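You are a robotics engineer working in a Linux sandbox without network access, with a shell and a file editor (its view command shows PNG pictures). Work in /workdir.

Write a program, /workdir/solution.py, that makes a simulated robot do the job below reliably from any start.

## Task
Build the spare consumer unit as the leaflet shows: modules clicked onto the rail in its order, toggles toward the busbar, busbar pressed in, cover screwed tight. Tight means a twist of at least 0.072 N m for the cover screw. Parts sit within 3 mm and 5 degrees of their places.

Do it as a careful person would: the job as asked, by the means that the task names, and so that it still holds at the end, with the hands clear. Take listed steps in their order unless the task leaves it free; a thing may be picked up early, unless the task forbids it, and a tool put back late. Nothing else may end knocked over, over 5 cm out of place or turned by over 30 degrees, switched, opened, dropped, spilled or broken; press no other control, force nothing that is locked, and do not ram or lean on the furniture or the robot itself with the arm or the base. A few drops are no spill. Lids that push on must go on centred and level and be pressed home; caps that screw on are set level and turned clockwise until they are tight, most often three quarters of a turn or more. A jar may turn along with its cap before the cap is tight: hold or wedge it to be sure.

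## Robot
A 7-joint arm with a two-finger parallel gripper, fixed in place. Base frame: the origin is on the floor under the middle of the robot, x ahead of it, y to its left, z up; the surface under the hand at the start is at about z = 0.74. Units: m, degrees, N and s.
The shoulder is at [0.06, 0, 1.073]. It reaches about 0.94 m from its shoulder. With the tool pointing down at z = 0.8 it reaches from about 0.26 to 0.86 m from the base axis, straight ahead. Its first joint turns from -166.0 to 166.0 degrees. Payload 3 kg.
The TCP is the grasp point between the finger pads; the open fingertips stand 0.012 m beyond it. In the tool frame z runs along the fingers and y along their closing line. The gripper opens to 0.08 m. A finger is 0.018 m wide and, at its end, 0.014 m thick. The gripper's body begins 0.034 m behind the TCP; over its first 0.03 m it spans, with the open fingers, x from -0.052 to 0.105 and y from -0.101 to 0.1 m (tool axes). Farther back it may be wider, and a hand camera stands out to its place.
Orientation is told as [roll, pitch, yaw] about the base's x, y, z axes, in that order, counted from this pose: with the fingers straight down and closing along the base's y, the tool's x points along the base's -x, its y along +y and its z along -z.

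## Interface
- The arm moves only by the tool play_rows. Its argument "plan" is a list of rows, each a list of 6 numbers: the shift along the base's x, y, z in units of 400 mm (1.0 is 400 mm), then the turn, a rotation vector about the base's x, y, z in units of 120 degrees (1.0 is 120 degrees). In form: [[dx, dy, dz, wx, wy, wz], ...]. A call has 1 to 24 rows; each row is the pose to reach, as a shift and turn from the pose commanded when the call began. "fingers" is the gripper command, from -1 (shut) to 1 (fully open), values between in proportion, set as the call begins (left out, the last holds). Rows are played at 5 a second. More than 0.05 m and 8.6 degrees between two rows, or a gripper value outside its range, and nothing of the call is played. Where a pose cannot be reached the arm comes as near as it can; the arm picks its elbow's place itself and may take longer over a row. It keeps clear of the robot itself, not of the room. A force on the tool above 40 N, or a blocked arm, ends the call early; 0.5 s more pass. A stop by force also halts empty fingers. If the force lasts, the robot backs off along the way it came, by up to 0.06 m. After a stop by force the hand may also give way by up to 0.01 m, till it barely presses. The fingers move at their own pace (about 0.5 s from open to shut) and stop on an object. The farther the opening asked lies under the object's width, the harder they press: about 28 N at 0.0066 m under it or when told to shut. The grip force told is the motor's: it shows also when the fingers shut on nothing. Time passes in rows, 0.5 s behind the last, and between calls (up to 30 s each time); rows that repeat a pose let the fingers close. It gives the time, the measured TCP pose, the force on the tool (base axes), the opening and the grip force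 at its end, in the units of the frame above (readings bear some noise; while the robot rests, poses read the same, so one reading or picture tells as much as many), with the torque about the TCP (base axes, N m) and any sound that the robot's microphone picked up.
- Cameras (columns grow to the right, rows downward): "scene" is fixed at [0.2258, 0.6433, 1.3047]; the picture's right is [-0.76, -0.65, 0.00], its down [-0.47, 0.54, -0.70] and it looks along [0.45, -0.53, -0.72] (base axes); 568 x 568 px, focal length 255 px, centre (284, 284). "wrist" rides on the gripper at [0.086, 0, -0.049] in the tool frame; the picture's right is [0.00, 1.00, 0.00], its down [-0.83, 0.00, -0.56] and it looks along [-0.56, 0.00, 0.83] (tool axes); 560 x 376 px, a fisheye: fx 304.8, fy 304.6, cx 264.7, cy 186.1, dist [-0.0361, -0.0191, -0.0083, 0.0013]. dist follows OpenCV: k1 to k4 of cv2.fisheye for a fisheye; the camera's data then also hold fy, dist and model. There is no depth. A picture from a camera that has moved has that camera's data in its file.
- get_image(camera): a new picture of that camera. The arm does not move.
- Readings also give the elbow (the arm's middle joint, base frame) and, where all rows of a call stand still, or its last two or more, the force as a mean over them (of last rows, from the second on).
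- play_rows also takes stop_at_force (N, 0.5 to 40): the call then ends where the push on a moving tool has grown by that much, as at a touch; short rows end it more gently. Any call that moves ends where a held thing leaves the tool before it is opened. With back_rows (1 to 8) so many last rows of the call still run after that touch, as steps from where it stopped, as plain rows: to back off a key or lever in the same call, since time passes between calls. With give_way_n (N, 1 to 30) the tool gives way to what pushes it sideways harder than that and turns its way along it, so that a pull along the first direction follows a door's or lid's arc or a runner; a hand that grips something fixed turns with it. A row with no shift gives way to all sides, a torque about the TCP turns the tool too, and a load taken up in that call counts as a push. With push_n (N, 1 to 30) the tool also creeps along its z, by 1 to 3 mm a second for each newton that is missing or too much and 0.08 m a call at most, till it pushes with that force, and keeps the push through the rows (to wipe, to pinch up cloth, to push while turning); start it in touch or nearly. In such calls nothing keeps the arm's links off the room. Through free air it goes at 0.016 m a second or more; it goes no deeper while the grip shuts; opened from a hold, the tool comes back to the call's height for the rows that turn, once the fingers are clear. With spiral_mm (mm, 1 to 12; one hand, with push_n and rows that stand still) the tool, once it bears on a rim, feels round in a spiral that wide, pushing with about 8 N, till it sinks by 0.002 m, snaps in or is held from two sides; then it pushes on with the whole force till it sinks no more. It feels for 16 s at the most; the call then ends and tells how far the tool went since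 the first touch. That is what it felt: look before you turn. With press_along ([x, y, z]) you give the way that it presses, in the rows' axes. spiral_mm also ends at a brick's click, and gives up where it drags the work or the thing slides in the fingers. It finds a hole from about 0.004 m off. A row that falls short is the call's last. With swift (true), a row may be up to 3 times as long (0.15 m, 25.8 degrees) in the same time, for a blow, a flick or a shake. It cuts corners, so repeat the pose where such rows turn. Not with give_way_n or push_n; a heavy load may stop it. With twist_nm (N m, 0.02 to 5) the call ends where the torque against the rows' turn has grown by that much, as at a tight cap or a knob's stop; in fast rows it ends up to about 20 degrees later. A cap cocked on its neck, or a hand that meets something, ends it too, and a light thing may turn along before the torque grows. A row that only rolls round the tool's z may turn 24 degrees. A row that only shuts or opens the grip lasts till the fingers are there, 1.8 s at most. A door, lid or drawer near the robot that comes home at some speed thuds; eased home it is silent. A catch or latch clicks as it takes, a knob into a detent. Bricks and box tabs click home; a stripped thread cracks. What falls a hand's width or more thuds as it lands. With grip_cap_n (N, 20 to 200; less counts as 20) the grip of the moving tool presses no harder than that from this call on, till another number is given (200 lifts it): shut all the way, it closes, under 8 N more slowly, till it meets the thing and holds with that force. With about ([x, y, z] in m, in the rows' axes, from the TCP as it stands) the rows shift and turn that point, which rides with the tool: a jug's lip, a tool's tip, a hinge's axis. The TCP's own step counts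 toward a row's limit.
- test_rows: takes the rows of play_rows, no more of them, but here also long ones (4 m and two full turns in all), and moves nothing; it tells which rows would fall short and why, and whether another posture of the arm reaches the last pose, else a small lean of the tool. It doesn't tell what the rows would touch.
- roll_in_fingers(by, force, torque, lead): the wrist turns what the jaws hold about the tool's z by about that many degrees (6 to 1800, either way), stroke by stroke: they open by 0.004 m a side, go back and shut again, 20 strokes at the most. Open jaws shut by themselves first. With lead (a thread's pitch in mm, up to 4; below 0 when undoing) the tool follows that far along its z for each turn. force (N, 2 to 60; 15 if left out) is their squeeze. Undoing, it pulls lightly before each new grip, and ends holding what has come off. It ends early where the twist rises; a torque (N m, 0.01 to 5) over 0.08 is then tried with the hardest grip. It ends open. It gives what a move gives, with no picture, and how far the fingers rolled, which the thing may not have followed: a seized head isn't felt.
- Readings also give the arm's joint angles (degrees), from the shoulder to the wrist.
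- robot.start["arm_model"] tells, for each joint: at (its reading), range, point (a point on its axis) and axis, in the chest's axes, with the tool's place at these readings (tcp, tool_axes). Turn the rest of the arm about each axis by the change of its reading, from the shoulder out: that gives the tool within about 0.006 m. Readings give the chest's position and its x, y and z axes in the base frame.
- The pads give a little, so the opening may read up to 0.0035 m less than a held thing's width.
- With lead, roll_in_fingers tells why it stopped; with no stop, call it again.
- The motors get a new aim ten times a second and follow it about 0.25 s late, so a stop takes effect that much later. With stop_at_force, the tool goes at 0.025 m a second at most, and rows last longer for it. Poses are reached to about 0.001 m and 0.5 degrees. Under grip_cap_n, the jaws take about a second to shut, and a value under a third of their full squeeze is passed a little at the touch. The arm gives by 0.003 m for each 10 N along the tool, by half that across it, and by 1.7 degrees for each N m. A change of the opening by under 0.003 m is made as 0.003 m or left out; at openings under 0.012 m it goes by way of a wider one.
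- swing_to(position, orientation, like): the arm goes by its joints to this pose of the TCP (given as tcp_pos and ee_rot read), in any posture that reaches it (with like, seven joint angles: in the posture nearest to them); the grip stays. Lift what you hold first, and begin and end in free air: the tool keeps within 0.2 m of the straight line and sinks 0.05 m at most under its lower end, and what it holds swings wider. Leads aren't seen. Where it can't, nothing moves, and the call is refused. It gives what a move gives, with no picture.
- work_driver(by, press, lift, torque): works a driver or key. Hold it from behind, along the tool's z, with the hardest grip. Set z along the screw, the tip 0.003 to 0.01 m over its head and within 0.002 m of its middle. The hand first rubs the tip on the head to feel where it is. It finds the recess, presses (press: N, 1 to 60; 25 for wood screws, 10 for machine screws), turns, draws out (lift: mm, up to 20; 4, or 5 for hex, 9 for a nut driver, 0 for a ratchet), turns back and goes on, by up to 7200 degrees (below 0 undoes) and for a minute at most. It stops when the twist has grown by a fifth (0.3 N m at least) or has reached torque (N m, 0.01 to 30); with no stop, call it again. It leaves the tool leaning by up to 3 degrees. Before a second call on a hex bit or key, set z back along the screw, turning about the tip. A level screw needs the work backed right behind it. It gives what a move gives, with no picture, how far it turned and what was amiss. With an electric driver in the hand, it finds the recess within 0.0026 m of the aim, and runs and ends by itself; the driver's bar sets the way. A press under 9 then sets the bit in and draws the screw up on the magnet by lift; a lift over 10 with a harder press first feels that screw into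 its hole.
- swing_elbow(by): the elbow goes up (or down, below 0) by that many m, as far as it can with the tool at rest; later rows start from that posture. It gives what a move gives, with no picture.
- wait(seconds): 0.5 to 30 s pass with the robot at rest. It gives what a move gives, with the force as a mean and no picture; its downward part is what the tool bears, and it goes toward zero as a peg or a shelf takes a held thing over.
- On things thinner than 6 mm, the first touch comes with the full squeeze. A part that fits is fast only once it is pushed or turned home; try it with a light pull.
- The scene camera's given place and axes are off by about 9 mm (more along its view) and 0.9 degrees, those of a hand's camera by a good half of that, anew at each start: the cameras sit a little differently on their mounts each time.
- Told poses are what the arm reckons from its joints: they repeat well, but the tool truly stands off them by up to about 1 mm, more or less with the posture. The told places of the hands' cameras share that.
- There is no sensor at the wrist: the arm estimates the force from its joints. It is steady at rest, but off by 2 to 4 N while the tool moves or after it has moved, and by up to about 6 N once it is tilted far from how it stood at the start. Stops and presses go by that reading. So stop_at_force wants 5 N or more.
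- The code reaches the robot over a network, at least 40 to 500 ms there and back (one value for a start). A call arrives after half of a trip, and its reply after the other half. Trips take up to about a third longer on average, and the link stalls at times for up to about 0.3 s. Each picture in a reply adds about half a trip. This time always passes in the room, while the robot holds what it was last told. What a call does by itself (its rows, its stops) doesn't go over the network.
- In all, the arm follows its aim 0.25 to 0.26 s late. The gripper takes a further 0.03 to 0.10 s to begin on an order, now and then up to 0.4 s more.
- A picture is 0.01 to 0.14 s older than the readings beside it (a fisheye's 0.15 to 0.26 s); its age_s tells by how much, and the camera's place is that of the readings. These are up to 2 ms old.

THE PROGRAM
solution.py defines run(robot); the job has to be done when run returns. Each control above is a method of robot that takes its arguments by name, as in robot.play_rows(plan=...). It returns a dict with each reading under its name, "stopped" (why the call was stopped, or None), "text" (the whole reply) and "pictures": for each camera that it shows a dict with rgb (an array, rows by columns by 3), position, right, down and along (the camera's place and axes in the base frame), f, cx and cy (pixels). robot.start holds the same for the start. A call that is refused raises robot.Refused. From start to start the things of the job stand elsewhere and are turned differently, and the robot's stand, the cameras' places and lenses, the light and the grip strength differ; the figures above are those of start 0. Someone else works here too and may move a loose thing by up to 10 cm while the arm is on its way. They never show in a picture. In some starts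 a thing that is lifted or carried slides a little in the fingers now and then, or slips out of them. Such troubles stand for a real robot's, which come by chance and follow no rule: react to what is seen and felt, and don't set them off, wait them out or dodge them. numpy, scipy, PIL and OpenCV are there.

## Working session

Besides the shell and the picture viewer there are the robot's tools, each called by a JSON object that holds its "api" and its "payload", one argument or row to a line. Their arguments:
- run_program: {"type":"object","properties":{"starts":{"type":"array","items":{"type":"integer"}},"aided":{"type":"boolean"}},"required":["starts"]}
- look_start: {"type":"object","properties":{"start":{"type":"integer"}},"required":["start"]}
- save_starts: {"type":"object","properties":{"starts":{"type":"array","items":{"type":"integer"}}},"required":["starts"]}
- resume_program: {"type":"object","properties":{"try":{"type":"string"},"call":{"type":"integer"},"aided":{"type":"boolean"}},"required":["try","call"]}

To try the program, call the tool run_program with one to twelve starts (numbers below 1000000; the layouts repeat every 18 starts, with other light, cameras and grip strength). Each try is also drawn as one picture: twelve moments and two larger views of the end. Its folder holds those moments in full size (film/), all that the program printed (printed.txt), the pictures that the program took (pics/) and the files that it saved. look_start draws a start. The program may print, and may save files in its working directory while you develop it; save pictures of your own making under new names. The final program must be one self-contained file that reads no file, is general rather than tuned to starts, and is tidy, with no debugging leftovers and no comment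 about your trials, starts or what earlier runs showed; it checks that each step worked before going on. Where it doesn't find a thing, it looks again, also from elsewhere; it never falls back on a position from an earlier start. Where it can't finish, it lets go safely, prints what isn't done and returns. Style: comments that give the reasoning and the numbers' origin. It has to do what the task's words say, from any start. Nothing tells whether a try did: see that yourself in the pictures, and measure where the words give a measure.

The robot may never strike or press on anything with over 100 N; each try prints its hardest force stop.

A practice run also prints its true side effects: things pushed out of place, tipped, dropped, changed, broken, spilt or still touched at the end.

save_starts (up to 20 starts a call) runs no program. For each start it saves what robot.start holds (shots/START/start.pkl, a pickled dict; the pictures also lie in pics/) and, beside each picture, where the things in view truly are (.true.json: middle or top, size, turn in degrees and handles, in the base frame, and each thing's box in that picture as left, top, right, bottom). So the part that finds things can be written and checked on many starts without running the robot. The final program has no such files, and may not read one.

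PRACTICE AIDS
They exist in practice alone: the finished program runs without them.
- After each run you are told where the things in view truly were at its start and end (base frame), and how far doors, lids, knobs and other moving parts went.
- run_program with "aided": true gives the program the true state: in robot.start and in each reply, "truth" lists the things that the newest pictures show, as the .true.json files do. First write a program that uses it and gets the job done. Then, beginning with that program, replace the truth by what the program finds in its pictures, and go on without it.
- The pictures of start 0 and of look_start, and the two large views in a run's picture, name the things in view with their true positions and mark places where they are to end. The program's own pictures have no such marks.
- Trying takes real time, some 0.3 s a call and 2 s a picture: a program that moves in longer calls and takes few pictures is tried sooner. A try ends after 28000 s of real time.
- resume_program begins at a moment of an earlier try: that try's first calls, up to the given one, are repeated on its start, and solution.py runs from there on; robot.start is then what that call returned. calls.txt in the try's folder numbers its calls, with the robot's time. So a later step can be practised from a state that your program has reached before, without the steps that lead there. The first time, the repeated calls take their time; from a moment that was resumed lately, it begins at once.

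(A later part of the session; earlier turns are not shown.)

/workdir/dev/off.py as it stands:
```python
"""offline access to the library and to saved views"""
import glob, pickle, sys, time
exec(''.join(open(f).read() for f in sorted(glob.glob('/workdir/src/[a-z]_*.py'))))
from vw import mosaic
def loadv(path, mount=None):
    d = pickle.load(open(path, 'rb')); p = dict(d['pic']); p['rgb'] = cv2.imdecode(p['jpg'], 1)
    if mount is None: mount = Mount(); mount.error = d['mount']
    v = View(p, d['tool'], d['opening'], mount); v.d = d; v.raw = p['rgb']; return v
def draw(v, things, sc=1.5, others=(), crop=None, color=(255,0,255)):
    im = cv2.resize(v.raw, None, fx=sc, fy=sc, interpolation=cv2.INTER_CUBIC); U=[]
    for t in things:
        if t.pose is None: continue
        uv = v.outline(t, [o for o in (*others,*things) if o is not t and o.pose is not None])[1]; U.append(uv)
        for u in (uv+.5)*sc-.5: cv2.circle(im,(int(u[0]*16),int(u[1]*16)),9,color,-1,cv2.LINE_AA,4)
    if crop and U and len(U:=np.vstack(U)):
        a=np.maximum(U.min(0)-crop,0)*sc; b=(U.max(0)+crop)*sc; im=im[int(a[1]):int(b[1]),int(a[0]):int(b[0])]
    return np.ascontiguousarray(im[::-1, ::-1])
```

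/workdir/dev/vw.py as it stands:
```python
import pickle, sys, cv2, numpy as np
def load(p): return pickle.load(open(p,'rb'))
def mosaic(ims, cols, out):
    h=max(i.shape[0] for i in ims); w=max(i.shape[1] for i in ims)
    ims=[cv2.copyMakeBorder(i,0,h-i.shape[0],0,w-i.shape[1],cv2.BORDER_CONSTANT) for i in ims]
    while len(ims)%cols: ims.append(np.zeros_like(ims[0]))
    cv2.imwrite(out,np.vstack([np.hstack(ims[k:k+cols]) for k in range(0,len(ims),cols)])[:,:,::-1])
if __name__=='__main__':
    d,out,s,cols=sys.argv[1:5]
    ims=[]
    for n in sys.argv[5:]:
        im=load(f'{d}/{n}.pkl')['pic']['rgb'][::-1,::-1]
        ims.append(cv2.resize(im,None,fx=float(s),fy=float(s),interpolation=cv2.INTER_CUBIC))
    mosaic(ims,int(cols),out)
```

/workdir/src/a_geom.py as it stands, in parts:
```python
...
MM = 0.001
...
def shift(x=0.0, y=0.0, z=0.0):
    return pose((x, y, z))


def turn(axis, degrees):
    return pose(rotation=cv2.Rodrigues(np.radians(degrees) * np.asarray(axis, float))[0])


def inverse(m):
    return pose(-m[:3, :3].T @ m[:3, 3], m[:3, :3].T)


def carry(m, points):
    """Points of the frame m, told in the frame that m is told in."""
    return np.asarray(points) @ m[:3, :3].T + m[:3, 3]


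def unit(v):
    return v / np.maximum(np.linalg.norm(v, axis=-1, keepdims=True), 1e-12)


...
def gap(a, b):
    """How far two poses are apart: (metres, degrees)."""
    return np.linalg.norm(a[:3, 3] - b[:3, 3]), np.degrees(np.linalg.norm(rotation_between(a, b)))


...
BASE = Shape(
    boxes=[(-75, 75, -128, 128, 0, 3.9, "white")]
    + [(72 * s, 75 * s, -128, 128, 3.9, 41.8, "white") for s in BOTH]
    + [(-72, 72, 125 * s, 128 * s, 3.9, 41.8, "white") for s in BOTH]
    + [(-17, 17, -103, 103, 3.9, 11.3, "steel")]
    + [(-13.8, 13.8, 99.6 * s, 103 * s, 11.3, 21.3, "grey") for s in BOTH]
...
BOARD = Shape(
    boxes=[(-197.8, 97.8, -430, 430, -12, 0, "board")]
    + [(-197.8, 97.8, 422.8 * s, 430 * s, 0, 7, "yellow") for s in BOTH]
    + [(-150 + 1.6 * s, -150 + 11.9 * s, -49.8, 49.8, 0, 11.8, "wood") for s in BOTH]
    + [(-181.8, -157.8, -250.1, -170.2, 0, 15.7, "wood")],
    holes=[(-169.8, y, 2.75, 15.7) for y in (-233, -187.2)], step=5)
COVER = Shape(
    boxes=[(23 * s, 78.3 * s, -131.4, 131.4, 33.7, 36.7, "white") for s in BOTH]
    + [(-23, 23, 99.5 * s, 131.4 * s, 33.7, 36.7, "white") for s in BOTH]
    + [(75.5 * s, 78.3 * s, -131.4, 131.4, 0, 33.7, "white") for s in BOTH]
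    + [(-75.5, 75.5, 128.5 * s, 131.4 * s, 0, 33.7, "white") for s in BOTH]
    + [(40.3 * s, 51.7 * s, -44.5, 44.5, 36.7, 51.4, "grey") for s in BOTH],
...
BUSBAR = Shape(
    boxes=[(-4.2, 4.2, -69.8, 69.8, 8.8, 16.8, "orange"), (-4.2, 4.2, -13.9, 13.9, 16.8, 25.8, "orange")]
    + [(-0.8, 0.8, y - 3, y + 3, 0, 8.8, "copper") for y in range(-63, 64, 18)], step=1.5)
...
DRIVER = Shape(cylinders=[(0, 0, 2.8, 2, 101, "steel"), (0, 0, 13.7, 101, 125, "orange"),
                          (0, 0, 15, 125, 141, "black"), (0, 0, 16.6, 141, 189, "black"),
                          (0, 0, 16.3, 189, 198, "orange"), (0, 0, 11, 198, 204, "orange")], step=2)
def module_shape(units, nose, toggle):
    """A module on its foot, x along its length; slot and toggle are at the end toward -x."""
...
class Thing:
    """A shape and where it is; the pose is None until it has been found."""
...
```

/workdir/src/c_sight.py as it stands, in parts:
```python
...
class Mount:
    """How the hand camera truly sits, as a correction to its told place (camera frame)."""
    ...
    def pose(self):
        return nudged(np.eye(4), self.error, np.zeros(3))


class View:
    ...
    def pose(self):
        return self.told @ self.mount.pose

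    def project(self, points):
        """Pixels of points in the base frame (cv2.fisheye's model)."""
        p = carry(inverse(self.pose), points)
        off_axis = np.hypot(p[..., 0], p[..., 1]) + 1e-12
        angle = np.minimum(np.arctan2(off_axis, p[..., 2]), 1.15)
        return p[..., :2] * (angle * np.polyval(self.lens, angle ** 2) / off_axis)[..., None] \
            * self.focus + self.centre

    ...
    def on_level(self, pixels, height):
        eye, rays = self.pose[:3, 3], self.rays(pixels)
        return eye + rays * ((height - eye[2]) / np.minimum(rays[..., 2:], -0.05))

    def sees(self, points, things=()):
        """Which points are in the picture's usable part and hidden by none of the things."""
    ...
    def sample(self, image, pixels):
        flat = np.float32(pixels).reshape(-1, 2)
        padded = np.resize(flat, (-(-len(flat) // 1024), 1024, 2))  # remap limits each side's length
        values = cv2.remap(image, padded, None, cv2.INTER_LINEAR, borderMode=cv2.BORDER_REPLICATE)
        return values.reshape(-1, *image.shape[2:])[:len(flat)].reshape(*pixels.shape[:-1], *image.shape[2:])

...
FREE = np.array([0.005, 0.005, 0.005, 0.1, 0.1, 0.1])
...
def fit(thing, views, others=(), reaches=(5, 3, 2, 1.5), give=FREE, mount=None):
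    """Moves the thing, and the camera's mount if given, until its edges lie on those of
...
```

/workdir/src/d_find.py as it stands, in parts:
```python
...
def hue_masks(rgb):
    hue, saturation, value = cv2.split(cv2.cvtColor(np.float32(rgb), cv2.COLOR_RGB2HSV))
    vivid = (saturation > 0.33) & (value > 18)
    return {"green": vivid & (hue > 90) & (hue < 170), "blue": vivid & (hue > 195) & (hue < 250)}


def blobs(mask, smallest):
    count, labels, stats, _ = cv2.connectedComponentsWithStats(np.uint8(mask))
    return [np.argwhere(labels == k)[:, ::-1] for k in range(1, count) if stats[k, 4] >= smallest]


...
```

View /workdir/pics/a.png

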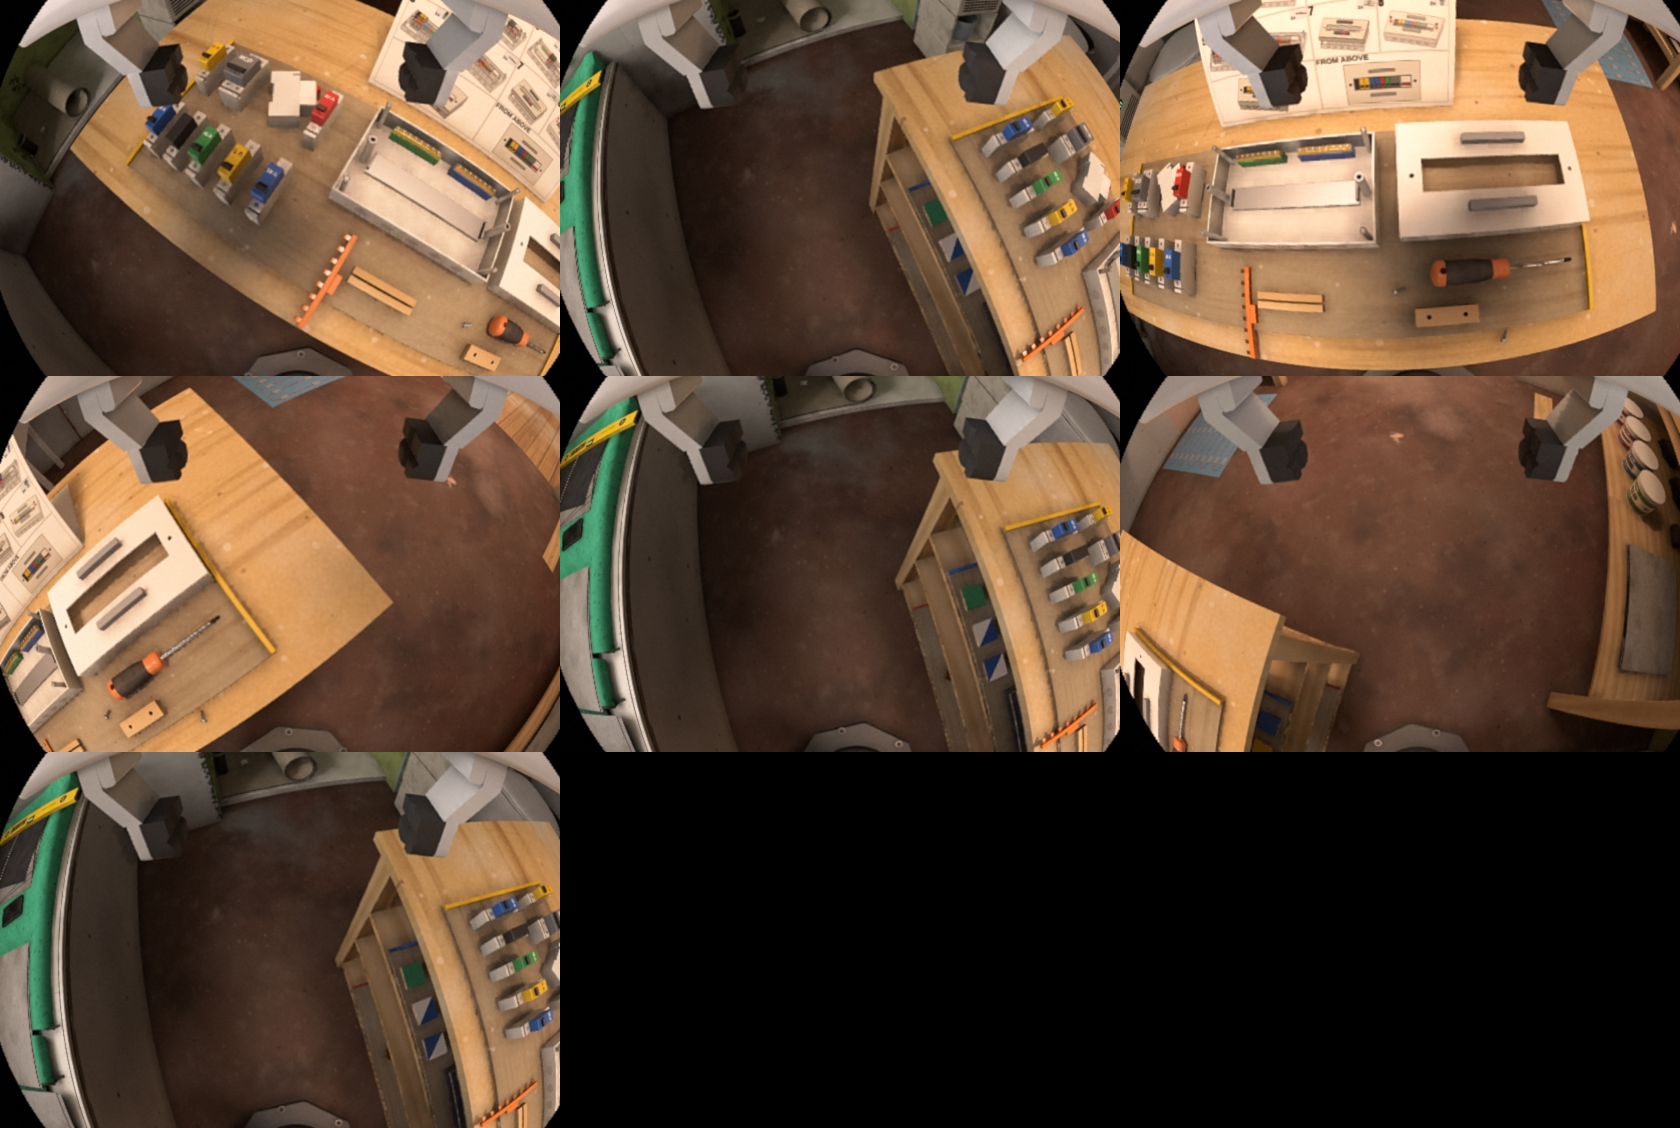

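View /workdir/pics/b.png

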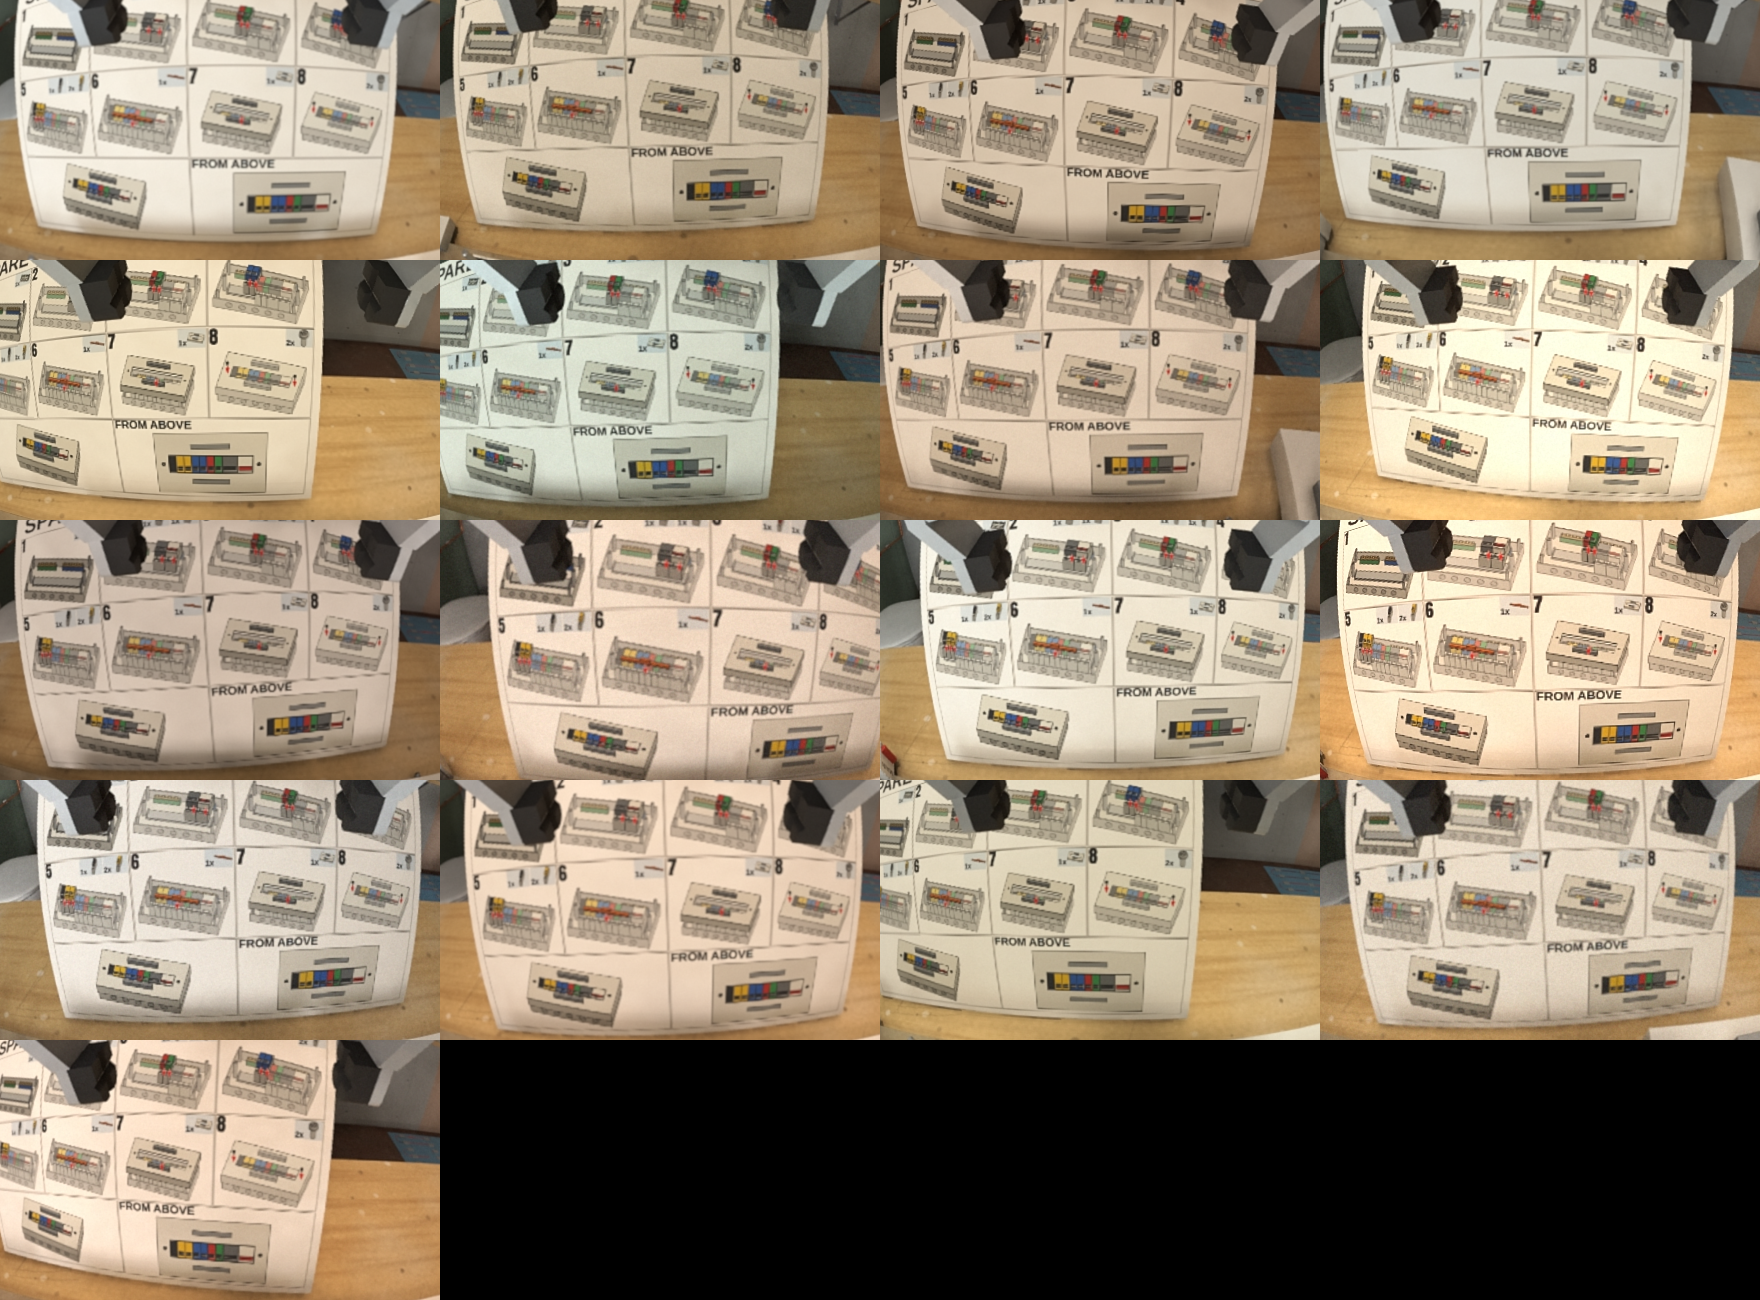

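```bash
cd /workdir && cat > /tmp/a.py <<'E'
from off import *
for k in (14,6,12):
  for n in (1,3):
    v=loadv(f'/workdir/data/{k}/v00{n}.pkl')
    m=hue_masks(v.rgb)
    print(k,n,{p:[(len(b),v.on_level(b,.766).mean(0)[:2].round(3).tolist()) for b in blobs(m[p],10)][:8] for p in m})
v=loadv('/workdir/data/14/v003.pkl')
im=v.raw[::-1,::-1]
print(im[150:162,195]); print(im[152:164,130])
E
./o /tmp/a.py
```

```text
14 1 {'green': [(513, [0.017, 0.674]), (148, [0.314, 0.604])], 'blue': [(125, [0.082, 0.582]), (142, [0.098, 0.6]), (47, [0.111, 0.614]), (376, [-0.053, 0.741])]}
14 3 {'green': [(231, [-0.016, 0.691]), (11, [0.32, 0.593]), (15, [0.298, 0.616])], 'blue': [(271, [0.065, 0.61]), (112, [-0.088, 0.761]), (20, [0.529, 0.567])]}
6 1 {'green': [(4955, [0.329, 0.762]), (38, [0.661, -0.261]), (338, [0.59, 0.139]), (332, [0.724, -0.009]), (629, [0.612, 1.191])], 'blue': [(173, [0.52, 0.071]), (93, [0.552, 0.093]), (232, [0.64, -0.085]), (23, [0.669, -0.114]), (25, [0.616, 0.173]), (56, [0.773, 0.074])]}
6 3 {'green': [(570, [0.72, 0.024]), (361, [0.644, -0.282]), (12, [0.615, -0.498])], 'blue': [(298, [0.569, -0.358]), (542, [0.641, -0.057]), (27, [0.631, -0.482]), (269, [0.785, 0.1])]}
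12 1 {'green': [(51, [-0.431, 0.493]), (12, [-0.316, 0.499]), (5958, [-0.308, 0.818]), (352, [0.337, 0.554]), (74, [-0.472, 0.936]), (225, [0.567, 0.559]), (751, [-0.439, 1.356])], 'blue': [(175, [0.331, 0.456]), (182, [0.343, 0.497]), (237, [0.569, 0.447]), (70, [0.338, 0.597]), (271, [0.571, 0.66])]}
12 3 {'green': [(343, [0.701, 0.31]), (500, [0.548, 0.587])], 'blue': [(339, [0.699, 0.203]), (23, [0.842, 0.08]), (574, [0.548, 0.474]), (158, [0.565, 0.691])]}
[[212 152  74]
 [216 157  79]
 [191 139  75]
 [165 126  90]
 [132 108 103]
 [ 96  87 102]
 [ 79  76  99]
 [ 75  73  97]
 [ 73  70  91]
 [ 79  73  85]
 [138 122 119]
 [225 199 179]]
[[ 84  64  44]
 [119  87  56]
 [147 107  67]
 [153 108  61]
 [154 107  51]
 [167 120  56]
 [173 132  62]
 [163 139  67]
 [143 145  76]
 [117 140  78]
 [ 82 111  59]
 [ 73  98  54]]
```

```bash
cd /workdir && cat > /tmp/a.py <<'E'
from off import *
fs=sorted(glob.glob('/workdir/data/8/v*.pkl'))
ims=[draw(loadv(f),[],1) for f in fs[-10:-1]]
mosaic(ims,3,'/workdir/pics/a.png')
for k in (0,2,5,8,11):
    out=[]
    for f in sorted(glob.glob(f'/workdir/data/{k}/v*.pkl'))[-17:-10]:
        v=loadv(f); b=loadv(sorted(glob.glob(f'/workdir/data/{k}/v*.pkl'))[-1]).d['base']
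        p=carry(b,np.array([[x,y,.004] for x in (-.04,-.03,.03,.04) for y in (-.08,-.04,0,.04,.08)]))
        s=v.sees(p,[Thing('b',BASE,b)])
        out.append(np.median(v.sample(v.rgb,v.project(p[s])),0).round().astype(int).tolist())
    print(k,out)
E
./o /tmp/a.py
```

```text
0 [[107, 105, 98], [191, 175, 154], [138, 131, 119], [154, 146, 135], [201, 187, 165], [189, 175, 155], [159, 145, 125]]
2 [[98, 89, 75], [183, 163, 139], [106, 95, 88], [147, 133, 118], [180, 162, 139], [162, 146, 125], [141, 125, 106]]
5 [[82, 89, 83], [117, 120, 106], [92, 98, 90], [112, 115, 105], [126, 127, 112], [126, 126, 111], [108, 109, 99]]
8 [[86, 79, 72], [124, 110, 96], [94, 87, 76], [128, 116, 104], [135, 119, 103], [122, 107, 93], [105, 93, 82]]
11 [[125, 111, 96], [249, 217, 183], [169, 146, 122], [197, 171, 146], [253, 237, 200], [240, 209, 177], [215, 186, 156]]
```

View /workdir/pics/a.png

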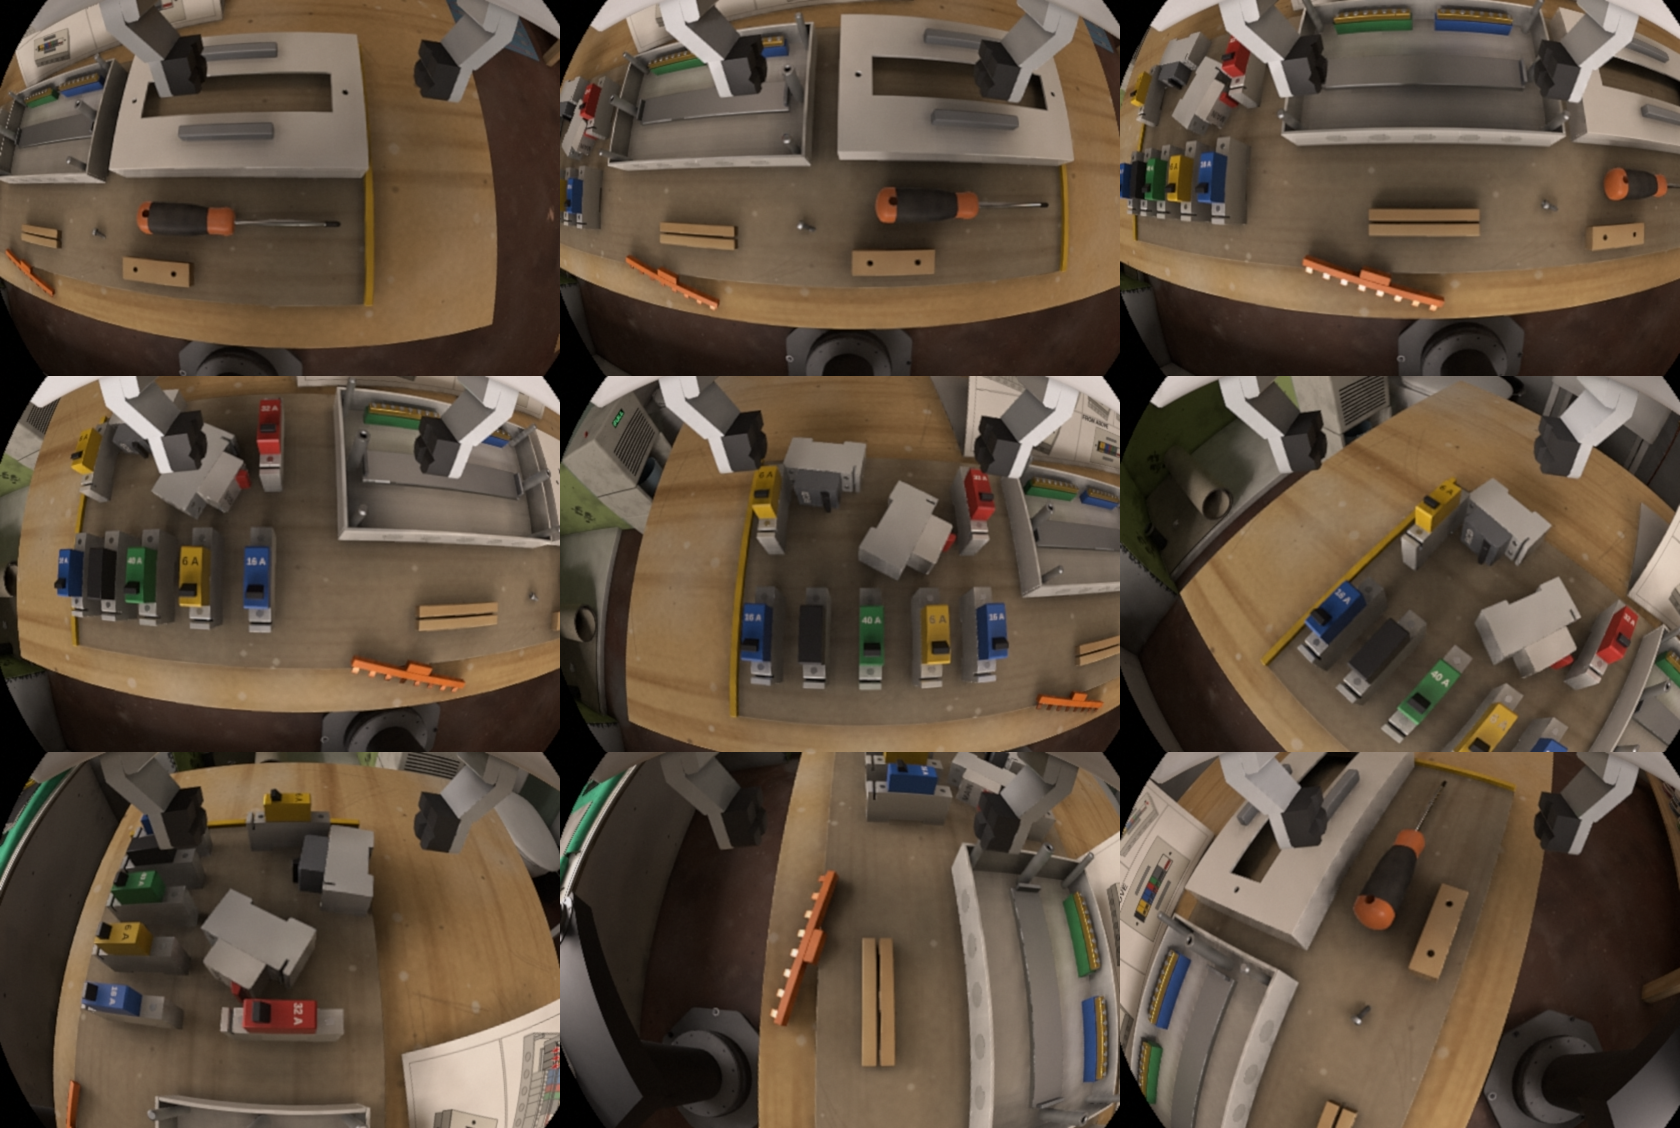

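```bash
cd /workdir && cat >> dev/off.py <<'E'

def loadrun(k, first=-17, last=None):
    fs = sorted(glob.glob(f'/workdir/data/{k}/v*.pkl'))
    d = pickle.load(open(fs[-1], 'rb')); m = Mount(); m.error = d['mount']
    return [loadv(f, m) for f in fs[first:last]], d['base']
E
cat > /tmp/a.py <<'E'
from off import *
import collections
mods=[('red',1,'red','black',15,190),('main',2,'white','red',15,260),('safety',2,'grey','black',15,330),('y2',1,'yellow','black',15,390),('b1',1,'blue','black',-115,195),('y1',1,'yellow','black',-115,245),('g',1,'green','black',-115,295),('blank',1,'black',None,-115,340),('b2',1,'blue','black',-115,385)]
sh={m[0]:module_shape(*m[1:4]) for m in mods}
F=collections.defaultdict(list)
for k in (2,7,12,13,1,5,9,16,0,6):
    views,B=loadrun(k,-17,-1)
    base=Thing('base',BASE,B); board=Thing('board',BOARD,B)
    ts=[Thing(m[0],sh[m[0]],B@shift(m[4]*MM,m[5]*MM)) for m in mods]
    ts+=[Thing('cover',COVER,B@shift(.010,-.288))]
    if k==13: ts+=[Thing('bus',BUSBAR,B@shift(-.15,0,.003))]
    ts+=[Thing('drv',DRIVER,B@shift(-.115,-.397,.006)@turn(X,-87))]
    good=[]
    for t in ts:
        p0=t.pose
        s=fit(t,views[7:],[o for o in ts+[base] if o is not t],give=FREE)
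        if k in (2,13): print(k,t.name,round(s,2),(inverse(B)@t.pose)[:3,3].round(4)*1000, np.round(gap(p0,t.pose)[1],1))
        if s>.45: good.append(t)
    def samples(t):
        out=collections.defaultdict(list)
        for v in views:
            p=carry(t.pose,t.shape.skin); n=t.shape.normals@t.pose[:3,:3].T
            s=v.sees(p,ts+[base,board])&((unit(v.pose[:3,3]-p)*n).sum(1)>.5)
            if s.any():
                c=v.sample(v.rgb,v.project(p[s]))
                for pa,cc,nn in zip(t.shape.skin_paints[s],c,n[s]): out[str(pa)+('_up' if nn[2]>.5 else '_side')].append(cc)
        return out
    w=np.array(samples(base)['white_up']); w=w[w.max(1)<250]
    white=np.median(w/w[:,1:2],0)*np.percentile(w[:,1],75)
    print(k,white.round())
    for t in good+[base,board]:
        for pa,c in samples(t).items():
            c=np.log((np.array(c)+4)/(white+4)); F[(t.name if t.name in('cover','bus','drv','base','board') else 'mod')+' '+pa].append(np.c_[c[:,0]-c[:,1],c[:,2]-c[:,1],c.max(1)])
    for v in views:
        p=carry(B,np.array([[x,y,-.012] for x in (-.23,-.22) for y in np.arange(-.4,.4,.02)]+[[x,y,-.012] for x in (.13,.2) for y in np.arange(.2,.4,.02)]))
        s=v.sees(p,ts+[base,board])
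        if s.any():
            c=np.log((v.sample(v.rgb,v.project(p[s]))+4)/(white+4)); F['bench'].append(np.c_[c[:,0]-c[:,1],c[:,2]-c[:,1],c.max(1)])
for pa in sorted(F):
    c=np.vstack(F[pa]); q=np.percentile(c,[10,50,90],axis=0)
    print(f'{pa:22s}{len(c):7d}',' | '.join(' '.join(f'{x:5.2f}' for x in q[:,i]) for i in range(3)))
E
./o /tmp/a.py
```

```text
2 red 0.58 [1.350e+01 1.893e+02 1.000e-01] 0.7
2 main 0.57 [ 13.2 259.4  -0.5] 0.4
2 safety 0.64 [ 1.320e+01  3.304e+02 -3.000e-01] 1.0
2 y2 0.65 [ 13.  390.2  -0.5] 0.6
2 b1 0.59 [-114.8  194.2   -0.2] 0.3
2 y1 0.6 [-116.   244.3    0.3] 0.2
2 g 0.6 [-1.159e+02  2.942e+02  2.000e-01] 0.6
2 blank 0.62 [-116.5  341.6    0.7] 2.8
2 b2 0.62 [-1.170e+02  3.846e+02 -2.000e-01] 0.2
2 cover 0.69 [ 1.150e+01 -2.885e+02  1.000e-01] 0.3
2 drv 0.42 [-111.4 -395.3  -11. ] 5.6
2 [168. 150. 128.]
7 [225. 207. 178.]
12 [153. 144. 132.]
13 red 0.68 [ 15.  189.6   0.2] 0.9
13 main 0.67 [ 15.1 259.8  -0.3] 0.8
13 safety 0.7 [ 1.500e+01  3.301e+02 -3.000e-01] 0.8
13 y2 0.69 [ 14.8 390.3  -0.8] 0.4
13 b1 0.67 [-115.1  194.8   -0.3] 0.4
13 y1 0.69 [-1.147e+02  2.449e+02 -1.000e-01] 0.6
13 g 0.63 [-114.9  294.9   -0.4] 0.5
13 blank 0.7 [-115.6  340.2   -0.7] 0.2
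13 b2 0.66 [-115.6  385.5   -0.8] 0.2
13 cover 0.85 [ 1.070e+01 -2.883e+02 -1.000e-01] 0.2
13 bus 0.8 [-150.1   -0.3    2.7] 0.1
13 drv 0.42 [-114.  -395.4  -12.1] 5.5
13 [197. 173. 150.]
1 [176. 160. 136.]
5 [125. 128. 115.]
9 [194. 170. 149.]
16 [202. 185. 164.]
0 [189. 175. 154.]
6 [146. 130. 111.]
base blue_side            914 -0.49 -0.40 -0.29 |  0.49  0.56  0.61 | -0.56 -0.31 -0.01
base brass_side           949  0.08  0.14  0.18 | -0.75 -0.66 -0.41 | -0.63 -0.30 -0.18
base brass_up            2329 -0.00  0.08  0.17 | -0.62 -0.24 -0.02 | -0.64 -0.34  0.17
base green_side           891 -0.69 -0.61 -0.47 | -0.41 -0.37 -0.31 | -0.85 -0.59 -0.29
base grey_side            211 -0.06 -0.03 -0.00 | -0.01  0.02  0.09 | -1.40 -1.17 -0.75
base grey_up              687 -0.04 -0.03 -0.01 |  0.04  0.06  0.08 | -0.65 -0.32 -0.17
base steel_side          5111 -0.05 -0.02  0.00 | -0.02  0.01  0.05 | -0.75 -0.52 -0.32
base steel_up           14708 -0.04 -0.02 -0.00 |  0.01  0.03  0.05 | -0.70 -0.23  0.12
base white_side         12328 -0.06 -0.00  0.03 | -0.06 -0.01  0.06 | -1.00 -0.64 -0.18
base white_up           65932 -0.03 -0.00  0.02 | -0.02  0.00  0.04 | -0.70 -0.14  0.12
bench                    6771  0.07  0.14  0.17 | -0.33 -0.29 -0.16 | -0.21 -0.03  0.16
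board board_up          86797  0.04  0.08  0.10 | -0.17 -0.13 -0.09 | -0.88 -0.40 -0.14
board wood_side           298  0.14  0.20  0.27 | -0.47 -0.36 -0.26 | -1.44 -1.08 -0.58
board wood_up            3059  0.12  0.14  0.17 | -0.29 -0.25 -0.22 | -0.38 -0.01  0.15
board yellow_side         463  0.17  0.20  0.23 | -1.45 -1.15 -0.77 | -0.89 -0.63 -0.43
board yellow_up          1125  0.12  0.16  0.19 | -1.13 -0.94 -0.60 | -0.43 -0.10  0.07
bus copper_side             8  0.27  0.34  0.38 | -0.36 -0.29 -0.25 | -1.17 -1.08 -0.68
bus orange_side           304  0.48  0.57  0.62 | -0.89 -0.75 -0.58 | -1.13 -0.84 -0.32
bus orange_up             920  0.41  0.49  0.53 | -0.64 -0.52 -0.32 | -0.36 -0.02  0.16
cover grey_side           654 -0.06 -0.04 -0.01 |  0.02  0.06  0.09 | -0.73 -0.52 -0.27
cover grey_up             611 -0.03 -0.02 -0.01 |  0.04  0.05  0.07 | -0.52 -0.20 -0.09
cover white_side         2730 -0.02  0.00  0.03 | -0.04  0.00  0.03 | -0.75 -0.46 -0.09
cover white_up          16215 -0.04 -0.00  0.01 |  0.00  0.01  0.03 | -0.08  0.20  0.31
drv black_side             17  0.09  0.13  0.31 | -0.27 -0.16 -0.14 | -1.86 -1.73 -1.23
drv black_up              569  0.02  0.05  0.15 | -0.13 -0.04 -0.01 | -1.52 -1.11 -0.81
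drv orange_side            16  0.25  0.55  0.59 | -0.59 -0.55 -0.25 | -0.74 -0.38 -0.26
drv orange_up             271  0.38  0.48  0.57 | -0.54 -0.41 -0.29 | -0.56 -0.10  0.08
drv steel_up               72 -0.01  0.05  0.10 | -0.17 -0.08 -0.02 | -0.93 -0.75 -0.47
mod black_side           1077 -0.11  0.00  0.22 | -0.28 -0.05  0.11 | -2.28 -1.80 -1.16
mod black_up             2029 -0.06 -0.02  0.05 | -0.02  0.06  0.10 | -1.60 -1.24 -0.91
mod blue_side            3542 -0.52 -0.43 -0.22 |  0.35  0.51  0.57 | -0.86 -0.63 -0.49
mod blue_up              3949 -0.57 -0.40 -0.13 |  0.29  0.53  0.62 | -0.77 -0.18  0.08
mod green_side           1074 -0.71 -0.59 -0.18 | -0.70 -0.51 -0.39 | -1.27 -1.00 -0.71
mod green_up             1598 -0.72 -0.53 -0.25 | -0.42 -0.33 -0.16 | -1.04 -0.54 -0.19
mod grey_side             777 -0.08 -0.02  0.03 | -0.02  0.03  0.12 | -1.69 -1.21 -0.37
mod grey_up              2099 -0.07 -0.04 -0.01 |  0.03  0.07  0.11 | -1.19 -0.69 -0.32
mod red_side             2659  0.60  1.00  1.08 | -0.19 -0.14 -0.04 | -0.60 -0.49 -0.27
mod red_up               2607  0.48  0.86  1.05 | -0.11 -0.06 -0.00 | -0.70 -0.12  0.05
mod white_side          36358 -0.01  0.03  0.05 | -0.07 -0.04  0.00 | -0.98 -0.62 -0.38
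mod white_up            19153 -0.05 -0.01  0.03 | -0.02  0.02  0.07 | -0.74 -0.15  0.12
mod yellow_side          3006  0.13  0.19  0.22 | -1.47 -1.19 -0.54 | -0.84 -0.62 -0.39
mod yellow_up            3428  0.12  0.15  0.19 | -1.33 -0.99 -0.58 | -0.57 -0.12  0.13
```

```bash
cd /workdir && ls data/2/film; python3 - <<'E'
import json,glob,numpy as np
for k in range(18):
    T={}
    for f in glob.glob(f'shots/{k}/pics/*.true.json'):
        for t in json.load(open(f))['things']:
            if 'leaflet' in t['name']: print(k,t)
E
```

```text
00_0s.png
01_9s.png
02_16s.png
03_22s.png
04_32s.png
05_39s.png
06_45s.png
07_51s.png
08_57s.png
09_67s.png
10_73s.png
11_74s.png
```

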